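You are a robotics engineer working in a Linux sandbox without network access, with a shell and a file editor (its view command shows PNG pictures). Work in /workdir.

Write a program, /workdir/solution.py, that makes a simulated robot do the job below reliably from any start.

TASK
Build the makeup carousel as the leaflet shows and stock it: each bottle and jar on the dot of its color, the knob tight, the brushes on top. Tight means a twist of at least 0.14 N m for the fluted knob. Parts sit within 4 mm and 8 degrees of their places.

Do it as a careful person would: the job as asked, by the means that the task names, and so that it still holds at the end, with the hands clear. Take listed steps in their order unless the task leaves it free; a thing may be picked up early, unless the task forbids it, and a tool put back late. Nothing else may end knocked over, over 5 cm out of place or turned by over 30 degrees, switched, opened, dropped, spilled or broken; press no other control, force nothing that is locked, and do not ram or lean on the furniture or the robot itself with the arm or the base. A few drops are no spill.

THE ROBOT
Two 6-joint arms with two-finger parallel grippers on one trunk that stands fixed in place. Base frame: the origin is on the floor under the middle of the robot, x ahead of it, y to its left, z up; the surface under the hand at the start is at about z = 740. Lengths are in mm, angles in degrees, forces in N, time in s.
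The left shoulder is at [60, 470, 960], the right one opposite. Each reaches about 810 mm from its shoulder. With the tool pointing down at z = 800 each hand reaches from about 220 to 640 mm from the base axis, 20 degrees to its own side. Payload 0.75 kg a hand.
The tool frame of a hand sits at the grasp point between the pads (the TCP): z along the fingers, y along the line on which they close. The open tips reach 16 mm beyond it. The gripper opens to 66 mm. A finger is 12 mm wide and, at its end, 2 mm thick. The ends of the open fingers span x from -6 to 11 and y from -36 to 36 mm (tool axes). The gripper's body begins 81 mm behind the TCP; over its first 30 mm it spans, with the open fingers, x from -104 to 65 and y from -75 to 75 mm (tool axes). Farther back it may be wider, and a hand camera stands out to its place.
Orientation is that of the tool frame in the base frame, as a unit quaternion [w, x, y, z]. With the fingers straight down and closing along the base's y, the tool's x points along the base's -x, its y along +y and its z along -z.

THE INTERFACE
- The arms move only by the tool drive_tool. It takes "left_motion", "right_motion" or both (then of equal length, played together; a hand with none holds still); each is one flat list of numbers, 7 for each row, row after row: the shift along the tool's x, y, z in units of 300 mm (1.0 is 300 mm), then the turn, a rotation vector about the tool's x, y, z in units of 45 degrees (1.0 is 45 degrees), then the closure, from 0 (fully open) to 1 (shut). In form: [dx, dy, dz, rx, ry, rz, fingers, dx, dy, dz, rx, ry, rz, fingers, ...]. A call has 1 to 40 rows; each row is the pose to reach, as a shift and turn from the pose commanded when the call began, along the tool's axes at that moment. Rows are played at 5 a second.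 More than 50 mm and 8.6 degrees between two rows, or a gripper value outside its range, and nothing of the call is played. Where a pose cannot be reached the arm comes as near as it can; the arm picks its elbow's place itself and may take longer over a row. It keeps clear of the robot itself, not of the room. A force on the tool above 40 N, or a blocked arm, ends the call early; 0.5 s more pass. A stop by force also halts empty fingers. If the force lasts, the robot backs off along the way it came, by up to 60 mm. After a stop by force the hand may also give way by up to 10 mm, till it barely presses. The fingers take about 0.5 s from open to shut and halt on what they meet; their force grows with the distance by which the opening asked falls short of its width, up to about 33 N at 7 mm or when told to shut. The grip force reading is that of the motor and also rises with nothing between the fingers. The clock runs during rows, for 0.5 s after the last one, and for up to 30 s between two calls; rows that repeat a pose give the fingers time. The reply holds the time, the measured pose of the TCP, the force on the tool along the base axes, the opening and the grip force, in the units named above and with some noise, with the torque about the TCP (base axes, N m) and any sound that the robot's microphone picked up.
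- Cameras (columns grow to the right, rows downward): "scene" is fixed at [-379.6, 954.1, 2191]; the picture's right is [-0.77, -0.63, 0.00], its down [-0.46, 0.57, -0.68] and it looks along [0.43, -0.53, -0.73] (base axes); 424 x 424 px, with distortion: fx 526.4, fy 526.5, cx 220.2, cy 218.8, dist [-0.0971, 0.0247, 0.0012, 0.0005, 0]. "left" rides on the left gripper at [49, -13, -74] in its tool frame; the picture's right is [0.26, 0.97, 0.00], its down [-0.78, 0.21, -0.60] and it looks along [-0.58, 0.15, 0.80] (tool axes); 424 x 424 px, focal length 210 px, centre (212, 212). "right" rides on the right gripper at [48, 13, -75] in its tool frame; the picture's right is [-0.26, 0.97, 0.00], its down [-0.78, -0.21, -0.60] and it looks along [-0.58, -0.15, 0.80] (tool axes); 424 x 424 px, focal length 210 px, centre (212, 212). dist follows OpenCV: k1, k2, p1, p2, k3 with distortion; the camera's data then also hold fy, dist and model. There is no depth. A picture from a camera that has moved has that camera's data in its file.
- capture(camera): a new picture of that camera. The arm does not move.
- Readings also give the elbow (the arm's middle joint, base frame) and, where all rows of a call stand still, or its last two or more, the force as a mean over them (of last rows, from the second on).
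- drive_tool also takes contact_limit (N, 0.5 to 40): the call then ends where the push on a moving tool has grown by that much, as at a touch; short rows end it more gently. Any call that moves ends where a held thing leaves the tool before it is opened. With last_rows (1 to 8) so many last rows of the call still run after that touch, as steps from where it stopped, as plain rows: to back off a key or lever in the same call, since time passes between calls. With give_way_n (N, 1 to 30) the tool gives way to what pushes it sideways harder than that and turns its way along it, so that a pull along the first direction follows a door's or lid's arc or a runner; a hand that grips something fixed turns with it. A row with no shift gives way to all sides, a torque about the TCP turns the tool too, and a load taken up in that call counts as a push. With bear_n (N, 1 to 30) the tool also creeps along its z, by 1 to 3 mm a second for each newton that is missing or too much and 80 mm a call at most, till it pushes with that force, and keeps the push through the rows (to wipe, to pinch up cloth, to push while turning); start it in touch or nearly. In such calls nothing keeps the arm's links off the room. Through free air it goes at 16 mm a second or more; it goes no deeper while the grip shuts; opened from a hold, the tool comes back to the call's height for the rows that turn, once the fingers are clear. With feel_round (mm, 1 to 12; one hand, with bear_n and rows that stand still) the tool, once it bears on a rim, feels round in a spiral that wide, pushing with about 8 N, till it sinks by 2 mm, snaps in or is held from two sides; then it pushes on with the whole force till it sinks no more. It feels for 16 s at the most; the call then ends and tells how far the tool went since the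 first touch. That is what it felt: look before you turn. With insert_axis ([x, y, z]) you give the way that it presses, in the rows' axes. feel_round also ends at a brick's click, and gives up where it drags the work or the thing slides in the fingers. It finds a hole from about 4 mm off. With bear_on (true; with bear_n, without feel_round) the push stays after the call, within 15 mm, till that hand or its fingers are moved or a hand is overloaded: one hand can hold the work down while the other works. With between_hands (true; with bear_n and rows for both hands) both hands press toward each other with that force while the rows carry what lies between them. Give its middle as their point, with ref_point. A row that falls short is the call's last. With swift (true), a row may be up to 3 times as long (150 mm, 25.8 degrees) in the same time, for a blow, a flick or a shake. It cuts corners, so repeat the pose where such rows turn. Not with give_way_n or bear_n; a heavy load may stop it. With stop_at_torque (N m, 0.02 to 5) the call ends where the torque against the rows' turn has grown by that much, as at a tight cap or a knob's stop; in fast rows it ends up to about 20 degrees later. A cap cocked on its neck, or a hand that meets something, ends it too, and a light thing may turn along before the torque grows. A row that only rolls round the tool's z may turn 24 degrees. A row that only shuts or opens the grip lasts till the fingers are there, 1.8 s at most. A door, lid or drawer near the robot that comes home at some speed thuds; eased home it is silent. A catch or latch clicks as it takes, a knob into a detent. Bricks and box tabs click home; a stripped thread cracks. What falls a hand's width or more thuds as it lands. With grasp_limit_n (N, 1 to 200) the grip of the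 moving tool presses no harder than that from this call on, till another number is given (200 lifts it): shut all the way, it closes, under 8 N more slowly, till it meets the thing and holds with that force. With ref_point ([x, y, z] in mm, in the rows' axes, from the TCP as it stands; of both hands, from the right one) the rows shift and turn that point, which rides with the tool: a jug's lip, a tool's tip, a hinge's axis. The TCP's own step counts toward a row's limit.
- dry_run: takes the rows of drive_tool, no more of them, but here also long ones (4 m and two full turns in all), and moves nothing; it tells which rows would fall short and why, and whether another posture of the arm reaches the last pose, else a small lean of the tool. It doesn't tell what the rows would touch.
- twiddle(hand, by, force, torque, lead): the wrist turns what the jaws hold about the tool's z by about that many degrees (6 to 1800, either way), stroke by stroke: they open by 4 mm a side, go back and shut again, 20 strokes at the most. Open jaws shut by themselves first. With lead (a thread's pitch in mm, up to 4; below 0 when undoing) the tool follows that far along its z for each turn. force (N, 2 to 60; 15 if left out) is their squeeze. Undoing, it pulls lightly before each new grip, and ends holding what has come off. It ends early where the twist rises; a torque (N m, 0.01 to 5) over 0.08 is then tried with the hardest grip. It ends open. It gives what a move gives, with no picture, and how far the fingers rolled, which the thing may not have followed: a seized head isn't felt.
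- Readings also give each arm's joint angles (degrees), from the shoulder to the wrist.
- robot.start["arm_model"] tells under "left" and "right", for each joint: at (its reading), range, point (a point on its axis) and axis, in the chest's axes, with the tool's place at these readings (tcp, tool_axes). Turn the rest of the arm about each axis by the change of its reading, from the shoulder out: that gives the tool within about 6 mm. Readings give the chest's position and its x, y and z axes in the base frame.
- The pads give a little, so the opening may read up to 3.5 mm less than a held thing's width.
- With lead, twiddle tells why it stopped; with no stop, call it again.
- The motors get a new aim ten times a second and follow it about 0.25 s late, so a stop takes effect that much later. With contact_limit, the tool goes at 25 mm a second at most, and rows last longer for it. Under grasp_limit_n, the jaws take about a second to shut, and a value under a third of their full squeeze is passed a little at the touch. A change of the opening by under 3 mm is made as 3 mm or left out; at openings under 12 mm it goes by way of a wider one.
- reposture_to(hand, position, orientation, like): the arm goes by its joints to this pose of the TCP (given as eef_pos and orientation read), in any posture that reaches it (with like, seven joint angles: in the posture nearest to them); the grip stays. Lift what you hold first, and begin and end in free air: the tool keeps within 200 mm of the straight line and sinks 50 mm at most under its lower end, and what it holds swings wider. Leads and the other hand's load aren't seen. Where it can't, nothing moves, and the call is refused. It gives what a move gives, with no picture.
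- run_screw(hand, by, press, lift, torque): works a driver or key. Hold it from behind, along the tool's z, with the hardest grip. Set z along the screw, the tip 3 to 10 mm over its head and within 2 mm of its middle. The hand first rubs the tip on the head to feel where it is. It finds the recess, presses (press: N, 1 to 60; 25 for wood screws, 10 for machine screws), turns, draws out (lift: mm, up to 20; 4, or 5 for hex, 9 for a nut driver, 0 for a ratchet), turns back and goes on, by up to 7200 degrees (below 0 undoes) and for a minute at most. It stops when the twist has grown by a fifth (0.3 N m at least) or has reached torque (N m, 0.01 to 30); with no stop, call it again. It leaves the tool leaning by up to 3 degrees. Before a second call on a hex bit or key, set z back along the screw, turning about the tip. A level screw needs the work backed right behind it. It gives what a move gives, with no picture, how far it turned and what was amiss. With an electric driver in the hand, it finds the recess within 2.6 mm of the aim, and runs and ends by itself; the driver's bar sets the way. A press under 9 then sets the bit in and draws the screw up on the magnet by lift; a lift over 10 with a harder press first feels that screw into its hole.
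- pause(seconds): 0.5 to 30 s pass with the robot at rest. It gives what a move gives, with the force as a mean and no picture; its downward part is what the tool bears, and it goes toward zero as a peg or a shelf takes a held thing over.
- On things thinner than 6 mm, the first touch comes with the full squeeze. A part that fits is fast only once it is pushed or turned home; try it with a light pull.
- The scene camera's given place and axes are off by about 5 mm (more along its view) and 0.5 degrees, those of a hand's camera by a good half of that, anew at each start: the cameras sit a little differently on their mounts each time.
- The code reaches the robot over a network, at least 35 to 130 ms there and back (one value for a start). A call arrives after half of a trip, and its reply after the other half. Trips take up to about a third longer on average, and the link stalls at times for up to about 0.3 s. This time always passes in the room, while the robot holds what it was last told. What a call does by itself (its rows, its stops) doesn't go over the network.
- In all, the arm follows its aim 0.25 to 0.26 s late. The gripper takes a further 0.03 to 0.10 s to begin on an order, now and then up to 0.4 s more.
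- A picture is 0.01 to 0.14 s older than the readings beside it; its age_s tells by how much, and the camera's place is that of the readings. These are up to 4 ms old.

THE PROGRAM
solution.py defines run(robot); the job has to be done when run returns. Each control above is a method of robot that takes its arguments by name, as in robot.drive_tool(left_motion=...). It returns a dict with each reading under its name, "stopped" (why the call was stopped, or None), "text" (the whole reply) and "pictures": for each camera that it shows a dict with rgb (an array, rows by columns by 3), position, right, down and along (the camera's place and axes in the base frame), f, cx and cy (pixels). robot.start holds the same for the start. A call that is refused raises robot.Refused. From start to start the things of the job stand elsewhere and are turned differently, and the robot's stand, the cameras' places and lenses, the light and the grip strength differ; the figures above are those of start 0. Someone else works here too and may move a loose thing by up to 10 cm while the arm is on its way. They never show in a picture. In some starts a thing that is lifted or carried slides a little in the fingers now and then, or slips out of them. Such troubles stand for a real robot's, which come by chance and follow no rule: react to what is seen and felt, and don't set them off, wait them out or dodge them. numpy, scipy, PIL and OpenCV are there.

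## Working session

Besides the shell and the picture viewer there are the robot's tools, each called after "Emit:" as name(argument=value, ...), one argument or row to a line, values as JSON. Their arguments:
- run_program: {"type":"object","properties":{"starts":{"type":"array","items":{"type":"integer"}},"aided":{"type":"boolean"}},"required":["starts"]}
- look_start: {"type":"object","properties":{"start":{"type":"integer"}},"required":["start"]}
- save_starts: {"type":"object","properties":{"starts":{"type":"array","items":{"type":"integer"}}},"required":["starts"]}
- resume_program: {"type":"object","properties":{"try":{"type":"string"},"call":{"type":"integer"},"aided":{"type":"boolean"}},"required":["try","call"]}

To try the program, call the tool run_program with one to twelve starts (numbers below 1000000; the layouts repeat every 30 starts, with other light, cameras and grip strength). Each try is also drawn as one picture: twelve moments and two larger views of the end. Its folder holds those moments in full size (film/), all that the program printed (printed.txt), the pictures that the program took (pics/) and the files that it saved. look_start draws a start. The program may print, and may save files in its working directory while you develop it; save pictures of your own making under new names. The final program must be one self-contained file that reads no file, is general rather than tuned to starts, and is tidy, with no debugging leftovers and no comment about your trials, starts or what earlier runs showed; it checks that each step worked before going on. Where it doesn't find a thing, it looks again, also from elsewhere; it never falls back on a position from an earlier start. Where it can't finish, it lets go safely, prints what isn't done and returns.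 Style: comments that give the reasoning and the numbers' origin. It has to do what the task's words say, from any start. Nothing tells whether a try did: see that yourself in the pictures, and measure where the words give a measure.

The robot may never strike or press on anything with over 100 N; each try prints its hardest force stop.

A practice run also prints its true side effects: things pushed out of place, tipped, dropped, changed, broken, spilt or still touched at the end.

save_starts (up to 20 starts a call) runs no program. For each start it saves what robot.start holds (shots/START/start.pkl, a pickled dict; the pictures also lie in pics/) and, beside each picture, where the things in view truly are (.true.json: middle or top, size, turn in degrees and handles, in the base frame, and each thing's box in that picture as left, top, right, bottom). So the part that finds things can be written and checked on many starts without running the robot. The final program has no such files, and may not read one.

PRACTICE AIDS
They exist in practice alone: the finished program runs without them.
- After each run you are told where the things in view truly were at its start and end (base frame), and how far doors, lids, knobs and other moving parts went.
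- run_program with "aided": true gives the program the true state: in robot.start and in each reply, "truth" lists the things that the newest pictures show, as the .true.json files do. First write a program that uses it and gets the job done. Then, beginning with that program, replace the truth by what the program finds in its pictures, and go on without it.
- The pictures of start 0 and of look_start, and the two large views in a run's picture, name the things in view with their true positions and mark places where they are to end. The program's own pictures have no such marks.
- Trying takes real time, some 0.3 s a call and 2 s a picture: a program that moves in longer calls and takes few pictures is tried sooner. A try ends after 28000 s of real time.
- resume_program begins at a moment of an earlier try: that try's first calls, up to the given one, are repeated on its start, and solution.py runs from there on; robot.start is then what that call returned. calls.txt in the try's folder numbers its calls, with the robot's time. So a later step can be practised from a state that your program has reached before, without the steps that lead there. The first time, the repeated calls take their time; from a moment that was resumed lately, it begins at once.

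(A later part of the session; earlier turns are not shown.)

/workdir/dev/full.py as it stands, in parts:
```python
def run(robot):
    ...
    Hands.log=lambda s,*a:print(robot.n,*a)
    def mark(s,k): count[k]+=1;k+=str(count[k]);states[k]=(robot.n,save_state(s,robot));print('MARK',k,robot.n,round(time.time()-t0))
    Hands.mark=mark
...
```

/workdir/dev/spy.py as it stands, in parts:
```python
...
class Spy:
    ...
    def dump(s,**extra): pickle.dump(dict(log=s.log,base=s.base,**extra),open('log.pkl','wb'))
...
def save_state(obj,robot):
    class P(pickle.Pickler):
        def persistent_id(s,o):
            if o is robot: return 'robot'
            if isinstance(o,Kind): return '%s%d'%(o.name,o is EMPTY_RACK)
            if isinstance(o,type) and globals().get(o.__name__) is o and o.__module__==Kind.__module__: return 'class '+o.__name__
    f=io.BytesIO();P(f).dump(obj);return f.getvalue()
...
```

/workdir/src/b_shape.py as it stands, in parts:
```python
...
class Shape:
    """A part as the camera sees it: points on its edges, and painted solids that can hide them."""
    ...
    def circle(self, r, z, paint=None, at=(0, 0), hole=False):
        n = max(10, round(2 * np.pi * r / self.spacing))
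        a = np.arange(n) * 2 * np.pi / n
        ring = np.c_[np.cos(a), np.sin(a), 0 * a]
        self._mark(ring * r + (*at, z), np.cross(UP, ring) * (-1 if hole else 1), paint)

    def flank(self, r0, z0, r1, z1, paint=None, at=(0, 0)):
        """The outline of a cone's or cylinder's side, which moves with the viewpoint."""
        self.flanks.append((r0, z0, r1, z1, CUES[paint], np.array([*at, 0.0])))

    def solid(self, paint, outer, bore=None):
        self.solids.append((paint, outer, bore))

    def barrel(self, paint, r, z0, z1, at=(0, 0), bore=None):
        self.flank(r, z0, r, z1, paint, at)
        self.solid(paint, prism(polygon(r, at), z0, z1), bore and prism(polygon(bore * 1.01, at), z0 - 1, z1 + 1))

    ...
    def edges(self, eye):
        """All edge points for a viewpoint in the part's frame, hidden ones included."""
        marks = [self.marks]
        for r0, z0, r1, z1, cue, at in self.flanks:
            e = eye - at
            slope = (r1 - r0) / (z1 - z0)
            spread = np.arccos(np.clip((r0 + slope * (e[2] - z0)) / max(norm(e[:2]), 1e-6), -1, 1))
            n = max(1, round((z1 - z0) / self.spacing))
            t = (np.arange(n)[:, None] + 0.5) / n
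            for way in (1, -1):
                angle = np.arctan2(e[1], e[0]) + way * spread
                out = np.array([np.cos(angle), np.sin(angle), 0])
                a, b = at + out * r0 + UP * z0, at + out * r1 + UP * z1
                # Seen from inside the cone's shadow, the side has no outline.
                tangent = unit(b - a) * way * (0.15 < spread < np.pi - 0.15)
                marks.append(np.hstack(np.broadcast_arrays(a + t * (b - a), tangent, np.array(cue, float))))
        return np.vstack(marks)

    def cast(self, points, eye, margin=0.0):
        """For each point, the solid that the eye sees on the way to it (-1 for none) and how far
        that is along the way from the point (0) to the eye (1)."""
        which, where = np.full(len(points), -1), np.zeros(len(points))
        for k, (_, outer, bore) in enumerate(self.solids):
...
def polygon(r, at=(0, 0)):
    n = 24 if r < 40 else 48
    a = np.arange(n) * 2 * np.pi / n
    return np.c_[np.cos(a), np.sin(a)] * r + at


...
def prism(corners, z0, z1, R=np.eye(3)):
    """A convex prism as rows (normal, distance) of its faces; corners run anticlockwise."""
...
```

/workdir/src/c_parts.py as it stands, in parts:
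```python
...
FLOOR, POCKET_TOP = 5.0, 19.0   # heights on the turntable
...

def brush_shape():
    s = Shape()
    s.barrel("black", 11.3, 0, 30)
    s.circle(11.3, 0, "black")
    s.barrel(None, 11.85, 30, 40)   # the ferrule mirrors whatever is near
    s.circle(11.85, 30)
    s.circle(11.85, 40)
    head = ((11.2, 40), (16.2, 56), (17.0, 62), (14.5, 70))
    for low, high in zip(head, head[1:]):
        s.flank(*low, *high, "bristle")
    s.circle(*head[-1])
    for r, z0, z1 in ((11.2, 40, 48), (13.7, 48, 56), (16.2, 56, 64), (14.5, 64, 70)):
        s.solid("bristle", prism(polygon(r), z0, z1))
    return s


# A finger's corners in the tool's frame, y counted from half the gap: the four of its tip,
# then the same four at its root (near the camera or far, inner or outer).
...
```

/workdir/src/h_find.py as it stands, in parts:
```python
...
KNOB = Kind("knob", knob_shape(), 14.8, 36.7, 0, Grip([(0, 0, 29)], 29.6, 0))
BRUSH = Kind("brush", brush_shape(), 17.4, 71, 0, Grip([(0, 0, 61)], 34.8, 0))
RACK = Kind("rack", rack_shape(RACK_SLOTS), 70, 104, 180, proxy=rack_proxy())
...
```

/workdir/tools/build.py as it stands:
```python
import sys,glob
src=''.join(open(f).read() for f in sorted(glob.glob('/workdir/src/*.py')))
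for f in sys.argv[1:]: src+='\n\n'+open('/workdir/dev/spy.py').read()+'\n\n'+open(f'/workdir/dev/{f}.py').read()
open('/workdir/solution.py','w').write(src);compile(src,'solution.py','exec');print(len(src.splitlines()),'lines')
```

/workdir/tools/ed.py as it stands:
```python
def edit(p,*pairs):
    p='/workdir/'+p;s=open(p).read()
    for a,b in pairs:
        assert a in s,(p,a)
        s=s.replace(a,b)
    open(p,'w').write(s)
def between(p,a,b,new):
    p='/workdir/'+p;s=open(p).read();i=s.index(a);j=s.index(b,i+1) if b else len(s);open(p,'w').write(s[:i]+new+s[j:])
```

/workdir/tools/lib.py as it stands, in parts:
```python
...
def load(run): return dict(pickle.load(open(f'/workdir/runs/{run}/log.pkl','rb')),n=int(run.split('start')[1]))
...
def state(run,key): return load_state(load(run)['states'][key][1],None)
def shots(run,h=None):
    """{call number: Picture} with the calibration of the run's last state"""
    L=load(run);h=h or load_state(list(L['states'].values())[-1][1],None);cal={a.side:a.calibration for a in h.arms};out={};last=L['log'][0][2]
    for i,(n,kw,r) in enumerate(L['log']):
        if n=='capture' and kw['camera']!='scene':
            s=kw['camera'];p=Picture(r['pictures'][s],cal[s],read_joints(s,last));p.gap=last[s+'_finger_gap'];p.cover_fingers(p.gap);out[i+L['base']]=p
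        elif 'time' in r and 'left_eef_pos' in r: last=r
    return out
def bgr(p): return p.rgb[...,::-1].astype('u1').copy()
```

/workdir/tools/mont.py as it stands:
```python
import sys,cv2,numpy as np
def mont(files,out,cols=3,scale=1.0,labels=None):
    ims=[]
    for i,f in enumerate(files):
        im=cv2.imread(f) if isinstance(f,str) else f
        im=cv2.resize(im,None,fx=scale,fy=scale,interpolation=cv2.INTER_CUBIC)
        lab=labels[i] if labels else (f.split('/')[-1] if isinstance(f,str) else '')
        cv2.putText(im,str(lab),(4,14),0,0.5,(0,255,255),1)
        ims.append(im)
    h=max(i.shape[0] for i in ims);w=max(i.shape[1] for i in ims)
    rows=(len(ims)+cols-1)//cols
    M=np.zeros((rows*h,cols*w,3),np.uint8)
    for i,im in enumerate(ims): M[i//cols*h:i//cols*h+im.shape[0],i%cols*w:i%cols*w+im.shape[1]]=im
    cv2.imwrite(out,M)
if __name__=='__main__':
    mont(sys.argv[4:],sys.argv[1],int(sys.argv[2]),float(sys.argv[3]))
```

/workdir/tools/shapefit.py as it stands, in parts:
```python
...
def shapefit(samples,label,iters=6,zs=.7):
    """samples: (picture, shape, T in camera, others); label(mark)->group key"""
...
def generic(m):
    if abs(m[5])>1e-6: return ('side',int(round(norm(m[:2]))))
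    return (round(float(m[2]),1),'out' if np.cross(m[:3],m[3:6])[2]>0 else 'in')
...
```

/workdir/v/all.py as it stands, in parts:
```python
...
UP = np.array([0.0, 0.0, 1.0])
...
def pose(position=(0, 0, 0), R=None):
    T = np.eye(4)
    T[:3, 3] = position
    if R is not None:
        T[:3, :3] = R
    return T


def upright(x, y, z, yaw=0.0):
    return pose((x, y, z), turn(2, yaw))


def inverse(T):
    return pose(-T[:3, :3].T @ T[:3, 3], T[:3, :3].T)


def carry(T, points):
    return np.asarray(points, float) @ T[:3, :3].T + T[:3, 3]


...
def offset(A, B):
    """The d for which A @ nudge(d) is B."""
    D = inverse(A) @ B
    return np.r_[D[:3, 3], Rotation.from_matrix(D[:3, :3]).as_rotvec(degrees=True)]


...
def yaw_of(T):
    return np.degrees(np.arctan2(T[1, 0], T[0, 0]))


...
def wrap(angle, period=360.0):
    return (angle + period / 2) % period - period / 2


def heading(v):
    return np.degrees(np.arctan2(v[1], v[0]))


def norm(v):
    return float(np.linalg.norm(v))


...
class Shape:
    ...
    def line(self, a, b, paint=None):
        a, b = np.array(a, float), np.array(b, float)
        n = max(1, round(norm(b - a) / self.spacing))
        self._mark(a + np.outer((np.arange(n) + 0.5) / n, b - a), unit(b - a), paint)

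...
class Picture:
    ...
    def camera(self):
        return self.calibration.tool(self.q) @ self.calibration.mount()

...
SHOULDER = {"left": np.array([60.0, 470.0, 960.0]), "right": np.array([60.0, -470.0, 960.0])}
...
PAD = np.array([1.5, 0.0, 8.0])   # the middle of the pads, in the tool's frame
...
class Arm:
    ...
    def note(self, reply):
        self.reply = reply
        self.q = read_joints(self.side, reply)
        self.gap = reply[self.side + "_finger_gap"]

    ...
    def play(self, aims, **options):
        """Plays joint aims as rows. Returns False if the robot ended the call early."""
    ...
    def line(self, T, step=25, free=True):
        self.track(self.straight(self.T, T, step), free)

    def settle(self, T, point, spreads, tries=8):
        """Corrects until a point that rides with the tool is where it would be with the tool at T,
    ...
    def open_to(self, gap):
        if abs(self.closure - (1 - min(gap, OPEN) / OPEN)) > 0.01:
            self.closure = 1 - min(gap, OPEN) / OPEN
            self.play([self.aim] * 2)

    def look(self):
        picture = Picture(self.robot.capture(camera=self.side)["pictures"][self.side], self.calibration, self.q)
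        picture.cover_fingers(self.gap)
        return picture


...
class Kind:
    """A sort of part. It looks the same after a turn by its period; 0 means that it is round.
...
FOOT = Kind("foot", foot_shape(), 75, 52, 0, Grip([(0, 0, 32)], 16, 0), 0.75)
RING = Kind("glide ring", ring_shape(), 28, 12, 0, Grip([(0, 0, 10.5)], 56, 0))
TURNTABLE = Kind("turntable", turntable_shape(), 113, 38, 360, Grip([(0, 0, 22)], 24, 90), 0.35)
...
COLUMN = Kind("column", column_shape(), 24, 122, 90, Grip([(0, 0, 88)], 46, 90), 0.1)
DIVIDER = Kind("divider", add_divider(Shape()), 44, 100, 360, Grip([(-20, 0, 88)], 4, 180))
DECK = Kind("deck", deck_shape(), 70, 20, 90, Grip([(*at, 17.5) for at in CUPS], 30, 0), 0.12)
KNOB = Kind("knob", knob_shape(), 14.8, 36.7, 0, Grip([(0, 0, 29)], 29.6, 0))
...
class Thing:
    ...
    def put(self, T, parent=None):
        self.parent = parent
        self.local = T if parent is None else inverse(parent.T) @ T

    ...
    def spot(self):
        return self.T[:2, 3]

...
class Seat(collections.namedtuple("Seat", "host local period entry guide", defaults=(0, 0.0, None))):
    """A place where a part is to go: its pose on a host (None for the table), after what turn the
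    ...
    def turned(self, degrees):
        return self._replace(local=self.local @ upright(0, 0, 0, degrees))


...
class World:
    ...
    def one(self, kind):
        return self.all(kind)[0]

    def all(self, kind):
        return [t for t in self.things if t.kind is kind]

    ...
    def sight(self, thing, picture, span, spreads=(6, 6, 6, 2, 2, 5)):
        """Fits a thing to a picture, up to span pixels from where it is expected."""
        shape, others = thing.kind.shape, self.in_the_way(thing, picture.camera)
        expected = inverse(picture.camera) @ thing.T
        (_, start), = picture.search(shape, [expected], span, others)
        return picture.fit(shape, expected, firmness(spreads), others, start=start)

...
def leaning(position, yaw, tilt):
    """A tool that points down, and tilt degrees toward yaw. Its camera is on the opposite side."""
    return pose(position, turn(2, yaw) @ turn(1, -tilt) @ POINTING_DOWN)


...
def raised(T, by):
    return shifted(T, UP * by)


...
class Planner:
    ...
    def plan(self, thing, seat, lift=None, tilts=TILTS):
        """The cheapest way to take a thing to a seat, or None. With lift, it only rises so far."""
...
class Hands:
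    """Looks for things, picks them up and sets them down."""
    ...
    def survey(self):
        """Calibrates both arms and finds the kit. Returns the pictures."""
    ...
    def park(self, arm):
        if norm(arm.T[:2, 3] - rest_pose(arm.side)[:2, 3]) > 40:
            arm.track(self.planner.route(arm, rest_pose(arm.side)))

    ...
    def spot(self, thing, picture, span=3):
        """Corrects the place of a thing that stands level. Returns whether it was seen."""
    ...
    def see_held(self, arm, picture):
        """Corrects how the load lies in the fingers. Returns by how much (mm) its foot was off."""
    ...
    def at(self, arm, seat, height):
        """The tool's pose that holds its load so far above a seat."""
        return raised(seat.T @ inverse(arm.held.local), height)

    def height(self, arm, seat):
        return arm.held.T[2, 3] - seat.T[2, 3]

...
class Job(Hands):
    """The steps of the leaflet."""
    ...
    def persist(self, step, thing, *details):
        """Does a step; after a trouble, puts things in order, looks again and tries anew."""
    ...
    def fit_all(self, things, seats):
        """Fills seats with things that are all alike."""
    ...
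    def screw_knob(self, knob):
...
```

View /workdir/v/a.png

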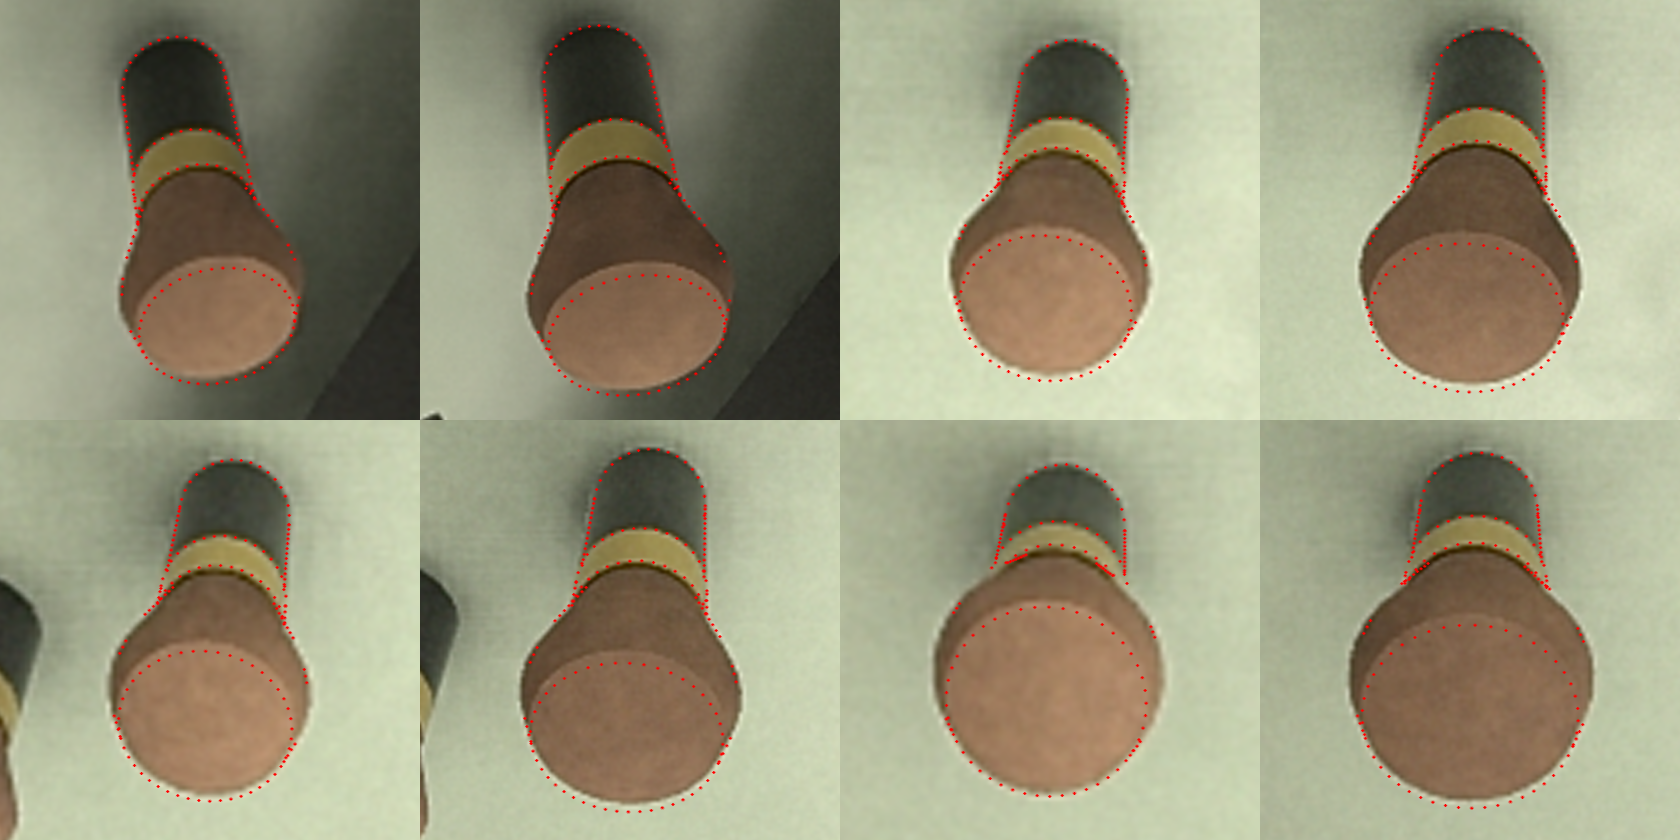

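```bash
cd /workdir; cat > /tmp/e.py <<'E'
import sys;sys.path.insert(0,'tools')
from ed import *
between('src/c_parts.py','def brush_shape','# A finger','''def brush_shape():
    s = Shape()
    s.barrel("black", 11.5, 1.2, 30.7)
    s.circle(11.5, 1.2, "black")
    s.barrel(None, 11.8, 30.7, 41.3)   # the ferrule mirrors whatever is near
    s.circle(11.8, 30.7)
    s.circle(11.9, 41.3)
    head = ((11.5, 41.3), (15.9, 56), (17.3, 61.5), (14.9, 68.5))
    for low, high in zip(head, head[1:]):
        s.flank(*low, *high, "bristle")
    s.circle(*head[-1])
    for r, z0, z1 in ((11.5, 41.3, 48), (13.5, 48, 56), (15.9, 56, 65), (14.9, 65, 68.5)):
        s.solid("bristle", prism(polygon(r), z0, z1))
    return s


''')
edit('src/b_shape.py',("        marks = [self.marks]\n","        marks, below = [self.marks], None\n"),
("""np.array(cue, float))))
        return""","""np.array(cue, float))))
                if below and below[:2] == (r0, z0):   # between two sides, it runs along their ridge
                    angles = np.arctan2(e[1], e[0]) + way * np.arange(below[2], spread, self.spacing / r0)
                    ring = np.c_[np.cos(angles), np.sin(angles), 0 * angles]
                    marks.append(np.c_[at + ring * r0 + UP * z0, np.cross(UP, ring), np.tile(cue, (len(ring), 1))])
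            below = (r1, z1, spread)
        return"""))
edit('src/h_find.py',("brush_shape(), 17.4, 71, 0","brush_shape(), 17.3, 70, 0"))
E
python3 /tmp/e.py; cd tools; cat > t9.py <<'E'
from shapefit import *
R='025_start3';P=shots(R);S=[]
h=state(R,'deck1');w=h.world
for k in (587,589,618,620,646,648,671,673):
    p=P[k];b=min(w.all(BRUSH),key=lambda t:norm(t.spot-(p.camera@[0,-55,150,1])[:2]));f=w.sight(b,p,5,(6,6,.15,.1,.1,4));print(k,round(f.match,2),offset(b.T,p.camera@f.T));S.append((p,BRUSH.shape,f.T,()))
Hands.log=lambda s,*a:print('   ',*a)
for ks,tilt,side in (((599,601,606),28,1),((629,631,636),20,0),((657,663),20,0),((681,687),10,0)):
    arm=h.arms[side];t=w.all(BRUSH)[0];t.parent=arm;t.local=inverse(leaning((0,0,61),0,tilt)@pose(-PAD));arm.held=t
    for k in ks: print(k);h.see_held(arm,P[k])
shapefit(S,lambda m:('side',int(m[2]//5*5)) if abs(m[5])>1e-6 else generic(m))
E
python3 t9.py
```

```text
587 0.97 [-0.51 -0.27  0.03  0.03 -0.02  0.01]
589 0.97 [-0.37 -0.33  0.13  0.03 -0.01 -0.03]
618 0.98 [-0.3  -0.05 -0.02  0.   -0.01  0.  ]
620 0.96 [-0.6   0.28 -0.06 -0.01  0.05  0.  ]
646 0.96 [-0.24 -0.79 -0.02  0.01  0.01 -0.01]
648 0.98 [-0.4  -0.61 -0.07  0.01  0.03  0.06]
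671 0.9 [-0.37 -0.41 -0.   -0.    0.01  0.  ]
673 0.9 [-0.2  -0.16 -0.08 -0.    0.01  0.07]
599
    held [-0.24  0.17 -0.32  0.29  0.85 -1.39] 0.9 0.65
601
    held [ 0.07  0.08 -0.16  0.04 -0.05 -0.23] 0.93 0.65
606
    held [-0.02  0.01 -0.01  0.05 -0.25 -0.26] 0.88 0.65
629
    held [-0.49 -0.25  0.31 -0.3   0.25  0.98] 0.96 0.65
631
    held [-0.12 -0.    0.26 -0.1   0.2   0.32] 0.97 0.65
636
    held [-0.11  0.06  0.25 -0.13 -0.13  0.4 ] 0.81 0.66
657
    held [-0.66 -0.23  0.15 -0.45  0.05  1.49] 0.91 0.66
663
    held [-0.08 -0.    0.12  0.01 -0.15 -0.05] 0.83 0.66
681
    held [-0.57 -0.35  0.24  0.2  -0.05 -0.32] 0.82 0.64
687
    held [-0.09  0.04  0.28  0.05 -0.09 -0.08] 0.69 0.64
    slid? [-0.27  0.04  0.65  0.17 -0.02  0.39] 0.7 0.65
   ('side', 0) dz 0.00±3.00 dn -0.06±0.13 n 32 ok 1.00
   ('side', 10) dz 0.00±3.00 dn 0.01±0.10 n 48 ok 1.00
   ('side', 15) dz 0.00±3.00 dn 0.17±0.10 n 48 ok 0.98
   ('side', 20) dz 0.00±3.00 dn 0.38±0.12 n 32 ok 0.97
   ('side', 25) dz 0.00±3.00 dn 0.44±0.11 n 37 ok 0.95
   ('side', 30) dz 0.00±3.00 dn -0.29±0.15 n 28 ok 0.89
   ('side', 35) dz 0.00±3.00 dn -0.16±0.13 n 24 ok 0.96
   ('side', 40) dz 0.00±3.00 dn 0.43±0.16 n 36 ok 0.69
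   ('side', 45) dz 0.00±3.00 dn -0.16±0.15 n 48 ok 0.83
   ('side', 5) dz 0.00±3.00 dn -0.06±0.13 n 32 ok 1.00
   ('side', 50) dz 0.00±3.00 dn -0.34±0.15 n 32 ok 1.00
   ('side', 55) dz 0.00±3.00 dn -0.16±0.13 n 48 ok 1.00
   ('side', 60) dz 0.00±3.00 dn 0.02±0.09 n 48 ok 0.98
   ('side', 65) dz 0.00±3.00 dn 0.02±0.12 n 32 ok 1.00
   (1.2, 'out') dz 0.44±0.50 dn 0.11±0.10 n 154 ok 1.00
   (30.7, 'out') dz 0.34±0.41 dn 0.03±0.11 n 154 ok 0.90
   (41.3, 'out') dz 0.31±0.41 dn 0.07±0.13 n 127 ok 1.00
   (61.5, 'out') dz 0.01±0.36 dn 0.02±0.07 n 132 ok 1.00
   (68.5, 'out') dz -0.04±0.24 dn 0.01±0.05 n 392 ok 0.96
   mean pose dz 0.01
```

```bash
cd /workdir; cat > dev/knob.py <<'E'
def run(robot):
    robot=Spy(robot);states={};t0=time.time();count=collections.Counter()
    Hands.log=lambda s,*a:None
    def mark(s,k): count[k]+=1;k+=str(count[k]);states[k]=(robot.n,save_state(s,robot));print('MARK',k,robot.n,round(time.time()-t0))
    Hands.mark=mark
    def text(r): return [l for l in r['text'].split('\n') if not l.startswith(('left','right','time','chest'))]
    Hands.seen=lambda s,a:None
    def knob_test(h,arm,other,seat):
        thing=arm.held;s=arm.side;deck=seat.host
        def roll(to,**kw):
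            a=arm.aim.copy();b=a.copy();b[5]=to;n=1+int(abs(to-a[5])/7)
            ok=arm.play(list(np.linspace(a,b,n+1)[1:])+[b],**kw)
        def show(tag):
            r=arm.reply;other.note(r);tip=carry(inverse(seat.T)@arm.T,(0,0,0))
            print(robot.n,tag,'aim %.1f lag %.2f'%(arm.aim[5],arm.aim[5]-arm.q[5]),'tcp',tip,'gap',arm.gap,r[s+'_grip_force'],'F',r[s+'_force'],'Tz',r[s+'_torque'][2],'other',other.T[:2,3],r['stopped'] or '',text(r) or '')
        def see():
            p=arm.look();h.spot(deck,p,3);fits=[]
            for z in (0,2,4,6,8,10,12):
                thing.put(raised(seat.T,z),deck);fits.append(h.world.sight(thing,p,0,(.5,.5,2,.5,.5,5)))
            f=max(fits,key=evidence);d=offset(seat.T,p.camera@f.T);print(robot.n,'   see',d[:5],round(f.match,2),[round(f.match,2) for f in fits]);return d[2]
        roll(-140);h.see_held(arm,arm.look())
        seat=seat.turned(yaw_of(thing.T)-yaw_of(seat.T));at=lambda by:h.at(arm,seat,by)
        print('in hand',offset(np.diag([1,-1,-1,1]),thing.local));local=thing.local.copy();tip=local[:3,3]
        arm.line(at(17),8);arm.settle(at(17),tip,(.8,.8,2,1,1,5),3)
        for z in (12,9,7,5,3,1,-1):
            arm.line(at(z),4,free=False);show('down %d %.1f'%(z,h.height(arm,seat)))
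            if h.height(arm,seat)>z+2.5: break
        z=h.height(arm,seat);p=arm.look();h.see_held(arm,p);print('seen in hand',thing.local[:3,3],tip);h.mark('on')
        arm.play([arm.aim],grasp_limit_n=12);arm.held=None;tight=False
        for stroke in range(9):
            for a in range(-100,141,40):
                roll(a);show('turn')
                if arm.aim[5]-arm.q[5]>1.0: tight=True;break
            if tight: break
            arm.open_to(42);show('open');zs=[see()];roll(0);zs.append(see());roll(-140);zs.append(see())
            T=raised(seat.T,np.median(zs))@pose(tip*(0,0,-1),np.diag([1.,-1,-1]));T=T@upright(0,0,0,offset(T,arm.T)[5])
            arm.settle(T,(0,0,8),(.8,.8,1,1,1,5),3);arm.open_to(0);show('shut')
        h.mark('tight')
        for i in range(6): roll(arm.aim[5]+1);show('on')
        for i in range(3): roll(arm.aim[5]+4);show('on')
        roll(arm.q[5]);show('rest');see()
        arm.play([arm.aim]*2,grasp_limit_n=200);show('hard')
        for i in range(14): roll(arm.aim[5]-1);show('back')
        roll(arm.aim[5]-20);show('back')
        for i in range(40):
            roll(arm.aim[5]+(2 if arm.aim[5]-arm.q[5]<2 else 3));show('again')
            if arm.aim[5]>165: break
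        roll(arm.q[5]);show('rest');arm.open_to(42);see();roll(arm.aim[5]-140 if arm.aim[5]>0 else arm.aim[5]+140);see()
        arm.line(raised(arm.T,40),12);h.park(arm)
    Job.knob_test=knob_test
    h=self=Job(robot)
    try:
        pictures=self.survey();one,every=self.world.one,self.world.all
        foot, turntable, column, deck = one(FOOT), one(TURNTABLE), one(COLUMN), one(DECK)
        self.persist(self.place_foot, foot)
        self.fit_all(every(RING), [Seat(foot, upright(0, 0, 14), 0, 37, foot)])
        to=heading(SHOULDER["left"][:2] - foot.spot);yaw=to - 52 - yaw_of(foot.T)
        self.fit_all([turntable], [Seat(foot, upright(0, 0, 26, yaw), 90, 25, foot)])
        self.fit_all([column], [Seat(turntable, upright(0, 0, FLOOR), 90, 32, turntable)])
        seat=min([Seat(turntable, upright(0, 0, 0, yaw) @ upright(60.5, 0, FLOOR), 360, 100, turntable) for yaw in range(0, 360, 90)],key=lambda s:abs(wrap(yaw_of(s.T)-to-38)))
        d=min(every(DIVIDER),key=lambda d:(self.planner.plan(d,seat) or [99])[0]);self.fit_all([d],[seat])
        self.fit_all([deck], [Seat(column, upright(0, 0, 102), 90, 5, turntable)])
        for t in every(DIVIDER):
            if t is not d: t.kind=Kind('x',DIVIDER.shape,44,100,360)
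        try: self.screw_knob(one(KNOB))
        finally:
            for t in self.world.things:
                if t.kind.name=='x': t.kind=DIVIDER
    finally:
        robot.dump(states=states)
E
sed -i 's/^    def mark(s,k): count\[k\]+=1;k+=str(count\[k\]);states\[k\]=(robot.n,save_state(s,robot));/    def mark(s,k): count[k]+=1;k+=str(count[k]);states[k]=(robot.n,save_state(s,robot) if k[:2] not in ("on","ti") else None);/' dev/knob.py; python3 tools/build.py knob
```

```text
2053 lines
```

Emit:
run_program(
  starts=[3],
  aided=true,
)

```text
start 3: the program crashed; ended at 656 s after 340 calls; force stops 1, the hardest at 56 N; side effects: car divider is still touched; car top is still touched; picture: runs/026_start3/film.png
truly, at the start (base frame, mm): carousel foot middle [396.0, 32.0, 766.0], turned -87.0 degrees; glide ring middle [212.0, -146.0, 746.0], turned -68.0 degrees; big turntable middle [439.0, 253.0, 759.0], turned -1.0 degrees; nail lacquer middle [423.0, -485.0, 777.0], turned 162.0 degrees; nail lacquer middle [385.0, -288.0, 777.0], turned -174.0 degrees; balm jar middle [352.0, -118.0, 760.0], turned 167.0 degrees; balm jar middle [247.0, -40.0, 760.0], turned 152.0 degrees; foundation bottle middle [428.0, -92.0, 781.0], turned 103.0 degrees; foundation bottle middle [388.0, -197.0, 781.0], turned -57.0 degrees; perfume bottle middle [516.0, -491.0, 779.0], turned 14.0 degrees; grooved column middle [209.0, 247.0, 801.0], turned -108.0 degrees; divider middle [582.0, -317.0, 794.0], turned -32.0 degrees; divider middle [567.0, -340.0, 794.0], turned 148.0 degrees; divider middle [552.0, -364.0, 794.0], turned -32.0 degrees; divider middle [537.0, -388.0, 794.0], turned 148.0 degrees; top deck middle [565.0, -159.0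, 750.0], turned 67.0 degrees
truly, at the end (base frame, mm): big turntable middle [346.0, -44.0, 785.0], turned -111.0 degrees; nail lacquer middle [423.0, -485.0, 777.0], turned 162.0 degrees; nail lacquer middle [385.0, -288.0, 777.0], turned -174.0 degrees; balm jar middle [327.0, -548.0, 760.0], turned -102.0 degrees; balm jar middle [327.0, -383.0, 760.0], turned -83.0 degrees; foundation bottle middle [431.0, -592.0, 781.0], turned 151.0 degrees; foundation bottle middle [388.0, -197.0, 781.0], turned -57.0 degrees; perfume bottle middle [516.0, -491.0, 779.0], turned 14.0 degrees; grooved column middle [347.0, -44.0, 833.0], turned 69.0 degrees; divider middle [582.0, -317.0, 794.0], turned -32.0 degrees; divider middle [291.0, -22.0, 821.0], turned 159.0 degrees; divider middle [552.0, -364.0, 794.0], turned -32.0 degrees; divider middle [537.0, -388.0, 794.0], turned 148.0 degrees; top deck middle [354.0, -41.0, 888.0], turned 146.0 degrees; kabuki brush middle [451.0, 460.0, 775.0], turned -120.0 degrees; kabuki brush middle [314.0, 442.0, 775.0], turned -123.0 degrees
13.8 aim -140.5 lag -0.44 tcp [ 1.47  2.74 49.49] gap 28.3 33.1 F [3.6, 5.4, 4.1] Tz 0.02 other [249.83  -5.96]  
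321 down 9 13.4 aim -140.1 lag -0.01 tcp [ 2.36  3.11 49.09] gap 28.3 32.9 F [1.5, 3.8, 8.9] Tz 0.02 other [249.93  -5.93]  
seen in hand [-0.7   0.01 35.44] [-1.13  0.12 35.65]
MARK on1 322 796
324 turn aim -100.0 lag 0.10 tcp [ 4.43  0.08 48.65] gap 28.6 14.6 F [3.9, 4.3, 8.1] Tz 0.01 other [249.91  -6.01]  
325 turn aim -60.0 lag 0.08 tcp [ 4.75 -4.02 48.8 ] gap 28.8 12.6 F [-2.8, -4.2, 4.4] Tz -0.01 other [250.16  -6.3 ]  
326 turn aim -20.0 lag 0.59 tcp [ 4.7  -4.55 48.67] gap 28.8 13.0 F [0.9, -1.5, 6.6] Tz 0.11 other [250.17  -6.29]  
327 turn aim 20.0 lag 0.39 tcp [ 4.34 -4.69 48.29] gap 28.8 12.9 F [-4.2, -6.2, 5.0] Tz 0.03 other [250.15  -6.3 ]  
328 turn aim 60.0 lag 0.17 tcp [ 4.94 -4.83 48.08] gap 28.8 13.4 F [5.0, 3.9, 9.0] Tz 0.05 other [250.16  -6.28]  
329 turn aim 100.0 lag 0.28 tcp [ 4.8  -5.26 47.96] gap 28.6 13.0 F [-0.6, -3.8, 6.8] Tz 0.04 other [250.25  -6.36]  
330 turn aim 140.0 lag 0.06 tcp [ 4.43 -5.72 47.95] gap 28.8 12.7 F [-5.8, -9.6, 2.0] Tz 0.05 other [250.16  -6.36]  
331 open aim 140.0 lag 0.07 tcp [ 2.38 -0.88 45.25] gap 41.8 0.1 F [-1.4, -1.7, 3.5] Tz -0.04 other [250.15  -6.44]  
332    see [-0.22 -0.   -1.12 -0.11  0.08] 0.33 [0.33, 0.32, 0.32, 0.27, 0.28, 0.25, 0.25]
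335    see [-0.01 -0.27  9.56  0.09  0.1 ] 0.3 [0.21, 0.21, 0.24, 0.24, 0.27, 0.3, 0.24]
338    see [ 0.25  0.26  6.52 -0.07  0.02] 0.38 [0.3, 0.31, 0.28, 0.38, 0.38, 0.36, 0.32]
Traceback (most recent call last):
  File "solution.py", line 2048, in run
    try: self.screw_knob(one(KNOB))
         ~~~~~~~~~~~~~~~^^^^^^^^^^^
  File "solution.py", line 1925, in screw_knob
    self.knob_test(arm, helper, seat)
    ~~~~~~~~~~~~~~^^^^^^^^^^^^^^^^^^^
  File "solution.py", line 2020, in knob_test
    arm.settle(T,(0,0,8),(.8,.8,1,1,1,5),3);arm.open_to(0);show('shut')
    ~~~~~~~~~~^^^^^^^^^^^^^^^^^^^^^^^^^^^^^
  File "solution.py", line 932, in settle
    self.track([self.q + min(offers[1:], key=lambda offer: offer[0])[1]])
    ~~~~~~~~~~^^^^^^^^^^^^^^^^^^^^^^^^^^^^^^^^^^^^^^^^^^^^^^^^^^^^^^^^^^^
  File "solution.py", line 904, in track
    raise Trouble("the %s arm was stopped" % self.side)
<run_path>.Trouble: the right arm was stopped
```

```bash
cd /workdir/tools; head -16 ../runs/026_start3/printed.txt | cut -c1-200; cat > t9.py <<'E'
from lib import *
R='026_start3';h=state(R,'deck1');P=shots(R,h);L=load(R)
K=[k for k in P if 290<k<345];print(K)
for i in range(305,341):
    n,kw,r=L['log'][i]
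    if n!='capture' and i<321 or i>338: print(i,n,r.get('right_eef_pos'),r.get('left_eef_pos'),r.get('left_finger_gap'),r.get('right_force'),r.get('stopped'))
for k in K: print(k,[(t['centre'],t['yaw']) for t in L['log'][k][2]['truth'] if t['name'] in('top deck','grooved column','big turntable')])
K=K[-8:];mont([bgr(P[k]) for k in K],'../v/a.png',4,1,K)
E
python3 t9.py
```

```text
MARK glide ring1 169 356
MARK turntable1 200 417
MARK column1 230 489
MARK divider1 261 585
MARK deck1 286 645
in hand [ -1.13  -0.12 -35.65   0.61   0.62  15.2 ]
320 down 12 13.8 aim -140.5 lag -0.44 tcp [ 1.47  2.74 49.49] gap 28.3 33.1 F [3.6, 5.4, 4.1] Tz 0.02 other [249.83  -5.96]  
321 down 9 13.4 aim -140.1 lag -0.01 tcp [ 2.36  3.11 49.09] gap 28.3 32.9 F [1.5, 3.8, 8.9] Tz 0.02 other [249.93  -5.93]  
seen in hand [-0.7   0.01 35.44] [-1.13  0.12 35.65]
MARK on1 322 796
324 turn aim -100.0 lag 0.10 tcp [ 4.43  0.08 48.65] gap 28.6 14.6 F [3.9, 4.3, 8.1] Tz 0.01 other [249.91  -6.01]  
325 turn aim -60.0 lag 0.08 tcp [ 4.75 -4.02 48.8 ] gap 28.8 12.6 F [-2.8, -4.2, 4.4] Tz -0.01 other [250.16  -6.3 ]  
326 turn aim -20.0 lag 0.59 tcp [ 4.7  -4.55 48.67] gap 28.8 13.0 F [0.9, -1.5, 6.6] Tz 0.11 other [250.17  -6.29]  
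327 turn aim 20.0 lag 0.39 tcp [ 4.34 -4.69 48.29] gap 28.8 12.9 F [-4.2, -6.2, 5.0] Tz 0.03 other [250.15  -6.3 ]  
328 turn aim 60.0 lag 0.17 tcp [ 4.94 -4.83 48.08] gap 28.8 13.4 F [5.0, 3.9, 9.0] Tz 0.05 other [250.16  -6.28]  
329 turn aim 100.0 lag 0.28 tcp [ 4.8  -5.26 47.96] gap 28.6 13.0 F [-0.6, -3.8, 6.8] Tz 0.04 other [250.25  -6.36]  
[292, 313, 315, 322, 332, 335, 338]
305 drive_tool [298.6, -463.6, 1084.0] [274.9, 55.3, 928.7] 55.4 [1.7, -0.4, -1.3] None
306 drive_tool [298.6, -463.7, 1084.3] [213.4, 4.5, 877.5] 55.4 [2.2, -0.2, -1.2] None
307 drive_tool [298.6, -463.7, 1084.4] [212.4, 4.7, 876.2] 18.4 [1.3, -1.0, 0.3] None
308 drive_tool [298.7, -463.8, 1084.7] [233.0, -3.8, 840.9] 18.4 [2.1, -0.2, 0.3] None
309 drive_tool [298.7, -463.8, 1084.8] [246.0, -8.0, 818.2] 18.4 [1.4, -0.4, -0.8] None
310 drive_tool [298.7, -463.8, 1084.9] [246.6, -8.1, 818.1] 2.9 [1.9, -0.8, -0.9] None
311 drive_tool [403.7, -235.4, 1034.1] [247.0, -8.5, 818.1] 2.9 [-8.0, -4.5, -3.6] None
312 drive_tool [345.0, -41.4, 947.6] [246.8, -8.7, 818.2] 2.9 [-6.9, -10.5, -2.2] None
314 drive_tool [345.8, -39.5, 947.8] [246.8, -8.9, 818.2] 2.9 [0.4, 1.8, 2.1] None
316 drive_tool [344.9, -44.8, 929.8] [246.8, -8.9, 818.2] 2.9 [9.3, 15.0, -0.1] None
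317 drive_tool [344.4, -45.2, 930.3] [246.8, -9.0, 818.2] 2.9 [2.6, 3.2, -5.6] None
318 drive_tool [344.3, -45.0, 931.4] [246.7, -9.0, 818.2] 2.9 [0.9, 1.3, -4.8] None
319 drive_tool [344.4, -44.8, 931.8] [246.7, -9.1, 818.2] 2.9 [1.0, 1.8, -5.1] None
320 drive_tool [344.4, -41.7, 930.2] [246.7, -9.1, 818.1] 2.9 [3.6, 5.4, 4.1] None
339 drive_tool [347.6, -38.2, 901.6] [247.4, -9.6, 817.9] 2.9 [1.5, 1.8, 5.1] stopped in row 3 (right hand): the force on the tool passed its limit at 56 N (the readings are from after the stop); the commanded pose is now the measured one
340 reposture_to [347.6, -38.5, 901.5] [247.4, -9.6, 818.0] 2.9 [-0.5, -1.5, 8.2] None
292 [([346.0, -44.0, 785.0], -113.0), ([346.0, -43.0, 832.0], 67.0), ([346.0, -43.0, 883.0], 157.0)]
313 [([346.0, -44.0, 785.0], -112.0), ([346.0, -45.0, 832.0], 68.0), ([346.0, -45.0, 883.0], 158.0)]
315 [([346.0, -44.0, 785.0], -112.0), ([346.0, -45.0, 832.0], 68.0), ([346.0, -45.0, 883.0], 159.0)]
322 [([346.0, -44.0, 785.0], -112.0), ([346.0, -45.0, 832.0], 68.0), ([348.0, -39.0, 886.0], 137.0)]
332 [([346.0, -44.0, 785.0], -112.0), ([346.0, -45.0, 832.0], 68.0), ([351.0, -48.0, 886.0], 145.0)]
335 [([346.0, -44.0, 785.0], -112.0), ([346.0, -45.0, 832.0], 68.0), ([351.0, -48.0, 886.0], 145.0)]
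338 [([346.0, -44.0, 785.0], -112.0), ([346.0, -45.0, 832.0], 68.0), ([351.0, -48.0, 886.0], 144.0)]
```

View /workdir/v/a.png

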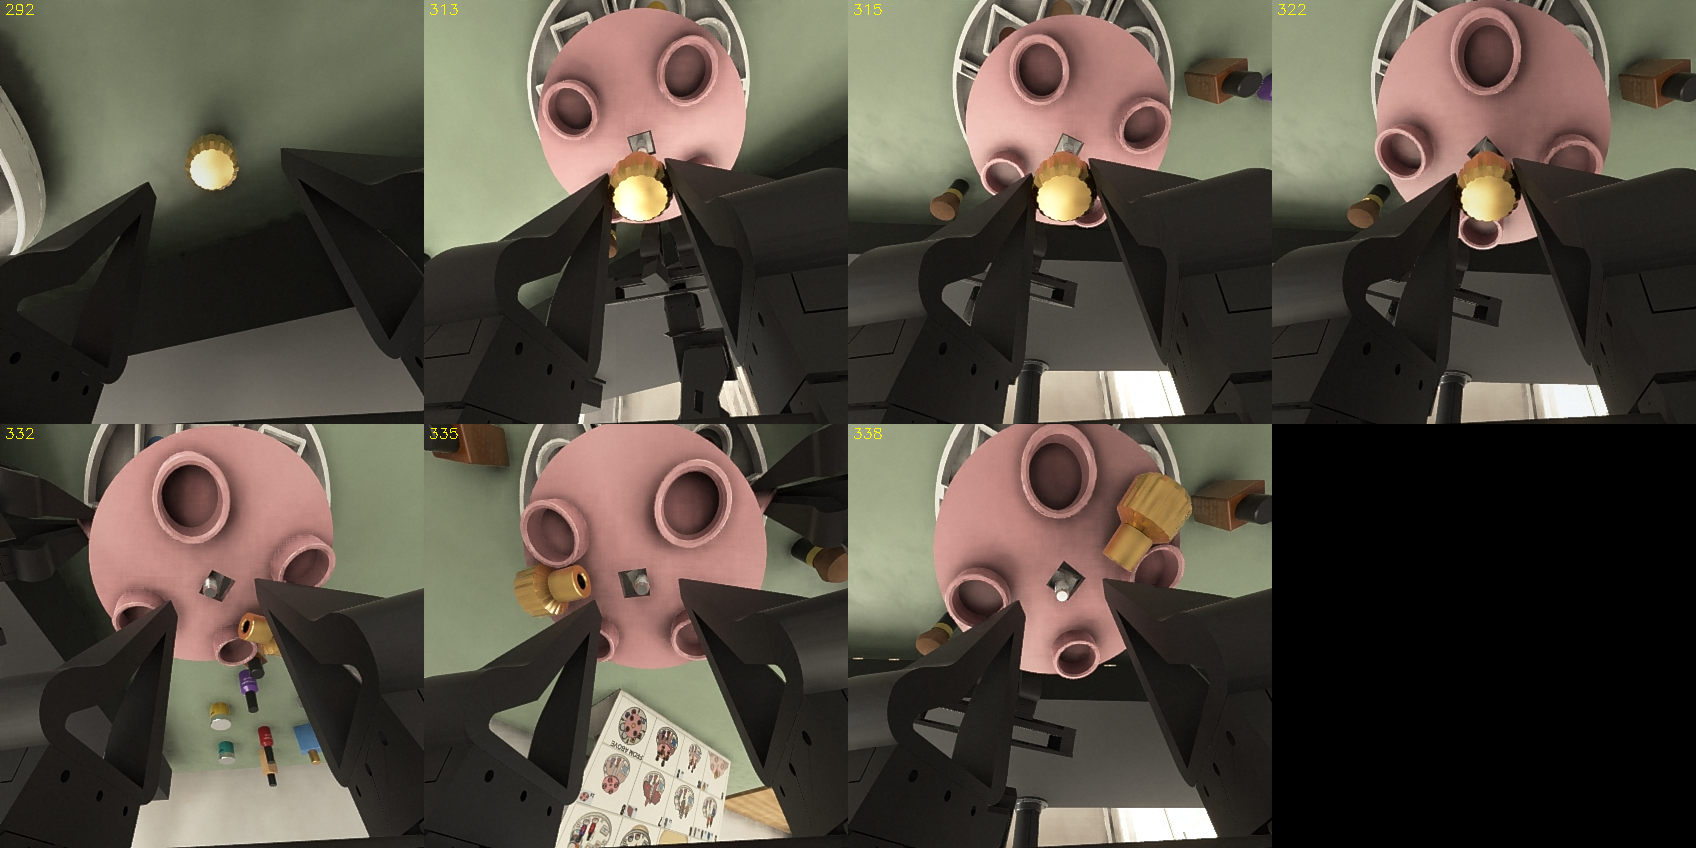

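```bash
cd /workdir/tools; cat > t9.py <<'E'
from lib import *
R='026_start3';L=load(R)
for i in range(312,326):
    n,kw,r=L['log'][i]
    print(i,n,r.get('time'),[(t['name'][:4],t['centre'],t['yaw']) for t in r.get('truth',[]) if t['name'] in('top deck','grooved column') or t['name']=='divider' and t['centre'][2]>800],r.get('right_eef_pos'),r.get('left_force'),[l for l in r.get('text','').split('\n') if 'sound' in l or 'hear' in l])
print(L['log'][322][2]['truth'][-1])
for i in (316,320,321): print(i,(np.reshape(L['log'][i][1]['right_motion'],(-1,7))*[300,300,300,45,45,45,1]).round(1))
E
python3 t9.py; sed -n 312,325p ../runs/026_start3/calls.txt
```

```text
312 drive_tool 616.7 [('groo', [346.0, -45.0, 832.0], 68.0), ('divi', [291.0, -22.0, 821.0], 158.0), ('top ', [346.0, -45.0, 883.0], 158.0)] [345.0, -41.4, 947.6] [-2.5, 6.7, 3.3] []
313 capture None [('groo', [346.0, -45.0, 832.0], 68.0), ('divi', [291.0, -22.0, 821.0], 158.0), ('top ', [346.0, -45.0, 883.0], 158.0)] None None []
314 drive_tool 618.8 [('groo', [346.0, -45.0, 832.0], 68.0), ('divi', [291.0, -22.0, 821.0], 158.0), ('top ', [346.0, -45.0, 883.0], 159.0)] [345.8, -39.5, 947.8] [-2.9, 6.0, 3.8] []
315 capture None [('groo', [346.0, -45.0, 832.0], 68.0), ('divi', [291.0, -22.0, 821.0], 158.0), ('top ', [346.0, -45.0, 883.0], 159.0)] None None []
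316 drive_tool 620.4 [('groo', [346.0, -45.0, 832.0], 68.0), ('divi', [291.0, -22.0, 821.0], 158.0), ('top ', [346.0, -45.0, 883.0], 159.0)] [344.9, -44.8, 929.8] [-2.2, 6.2, 3.3] []
317 drive_tool 621.3 [('groo', [346.0, -45.0, 832.0], 68.0), ('divi', [291.0, -22.0, 821.0], 158.0), ('top ', [346.0, -45.0, 883.0], 159.0)] [344.4, -45.2, 930.3] [-2.3, 5.5, 3.3] []
318 drive_tool 622.3 [('groo', [346.0, -45.0, 832.0], 68.0), ('divi', [291.0, -22.0, 821.0], 158.0), ('top ', [346.0, -45.0, 883.0], 159.0)] [344.3, -45.0, 931.4] [-2.0, 5.8, 3.5] []
319 drive_tool 623.2 [('groo', [346.0, -45.0, 832.0], 68.0), ('divi', [291.0, -22.0, 821.0], 158.0), ('top ', [346.0, -45.0, 883.0], 159.0)] [344.4, -44.8, 931.8] [-2.2, 5.0, 3.0] []
320 drive_tool 624.6 [('groo', [346.0, -45.0, 832.0], 68.0), ('divi', [291.0, -23.0, 821.0], 158.0), ('top ', [346.0, -45.0, 883.0], 159.0)] [344.4, -41.7, 930.2] [-2.1, 5.2, 2.2] []
321 drive_tool 626.1 [('groo', [346.0, -45.0, 832.0], 68.0), ('divi', [290.0, -22.0, 821.0], 158.0), ('top ', [348.0, -39.0, 886.0], 137.0)] [344.9, -41.0, 929.8] [-2.1, 4.5, 3.2] []
322 capture None [('groo', [346.0, -45.0, 832.0], 68.0), ('divi', [290.0, -22.0, 821.0], 158.0), ('top ', [348.0, -39.0, 886.0], 137.0)] None None []
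323 drive_tool 627.5 [('groo', [346.0, -45.0, 832.0], 68.0), ('divi', [290.0, -22.0, 821.0], 158.0), ('top ', [348.0, -39.0, 886.0], 137.0)] [345.1, -40.6, 929.5] [-2.0, 4.8, 2.8] []
324 drive_tool 629.4 [('groo', [346.0, -45.0, 832.0], 68.0), ('divi', [290.0, -23.0, 821.0], 158.0), ('top ', [348.0, -40.0, 886.0], 137.0)] [348.2, -42.5, 929.3] [-1.4, 4.2, 2.9] []
325 drive_tool 631.9 [('groo', [346.0, -45.0, 832.0], 68.0), ('divi', [290.0, -23.0, 821.0], 158.0), ('top ', [348.0, -40.0, 886.0], 137.0)] [350.8, -45.7, 929.4] [-1.4, 4.0, 3.2] []
{'name': 'kabuki brush', 'centre': [451.0, 460.0, 775.0], 'size': [35.0, 35.0, 71.0], 'yaw': -120.0, 'tilt': 0, 'foot_top_z': [740.0, 811.0]}
316 [[-1.5 -0.1 -5.4  0.6  0.8 -0.2  1. ]
 [-1.5  2.2 -0.3  0.7  0.9 -0.3  1. ]
 [-1.3  4.8  4.8  0.5  1.2 -0.3  1. ]
 [-1.5  5.4  6.9  0.5  1.2 -0.3  1. ]
 [-1.5  5.4  6.9  0.5  1.2 -0.3  1. ]]
320 [[-2.3  2.1 15.  -0.8 -1.6  0.   1. ]
 [-1.9  2.1 16.8 -0.5 -1.6  0.   1. ]
 [-1.8  2.  17.7 -0.4 -1.6  0.   1. ]
 [-1.8  2.  17.7 -0.4 -1.6  0.   1. ]]
321 [[ 0.9 -1.1 -1.1 -0.   0.4 -0.   1. ]
 [ 0.8  0.2  4.6 -0.5  0.1 -0.   1. ]
 [ 1.4  1.9  6.3 -0.7  0.1  0.3  1. ]
 [ 1.4  2.3  7.  -0.8  0.1  0.3  1. ]
 [ 1.4  2.3  7.  -0.8  0.1  0.3  1. ]]
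312 616.7 s drive_tool
313 616.8 s capture
314 618.8 s drive_tool
315 618.8 s capture
316 620.4 s drive_tool
317 621.3 s drive_tool
318 622.3 s drive_tool
319 623.2 s drive_tool
320 624.6 s drive_tool
321 626.1 s drive_tool
322 626.2 s capture
323 627.5 s drive_tool
324 629.4 s drive_tool
325 631.9 s drive_tool
```

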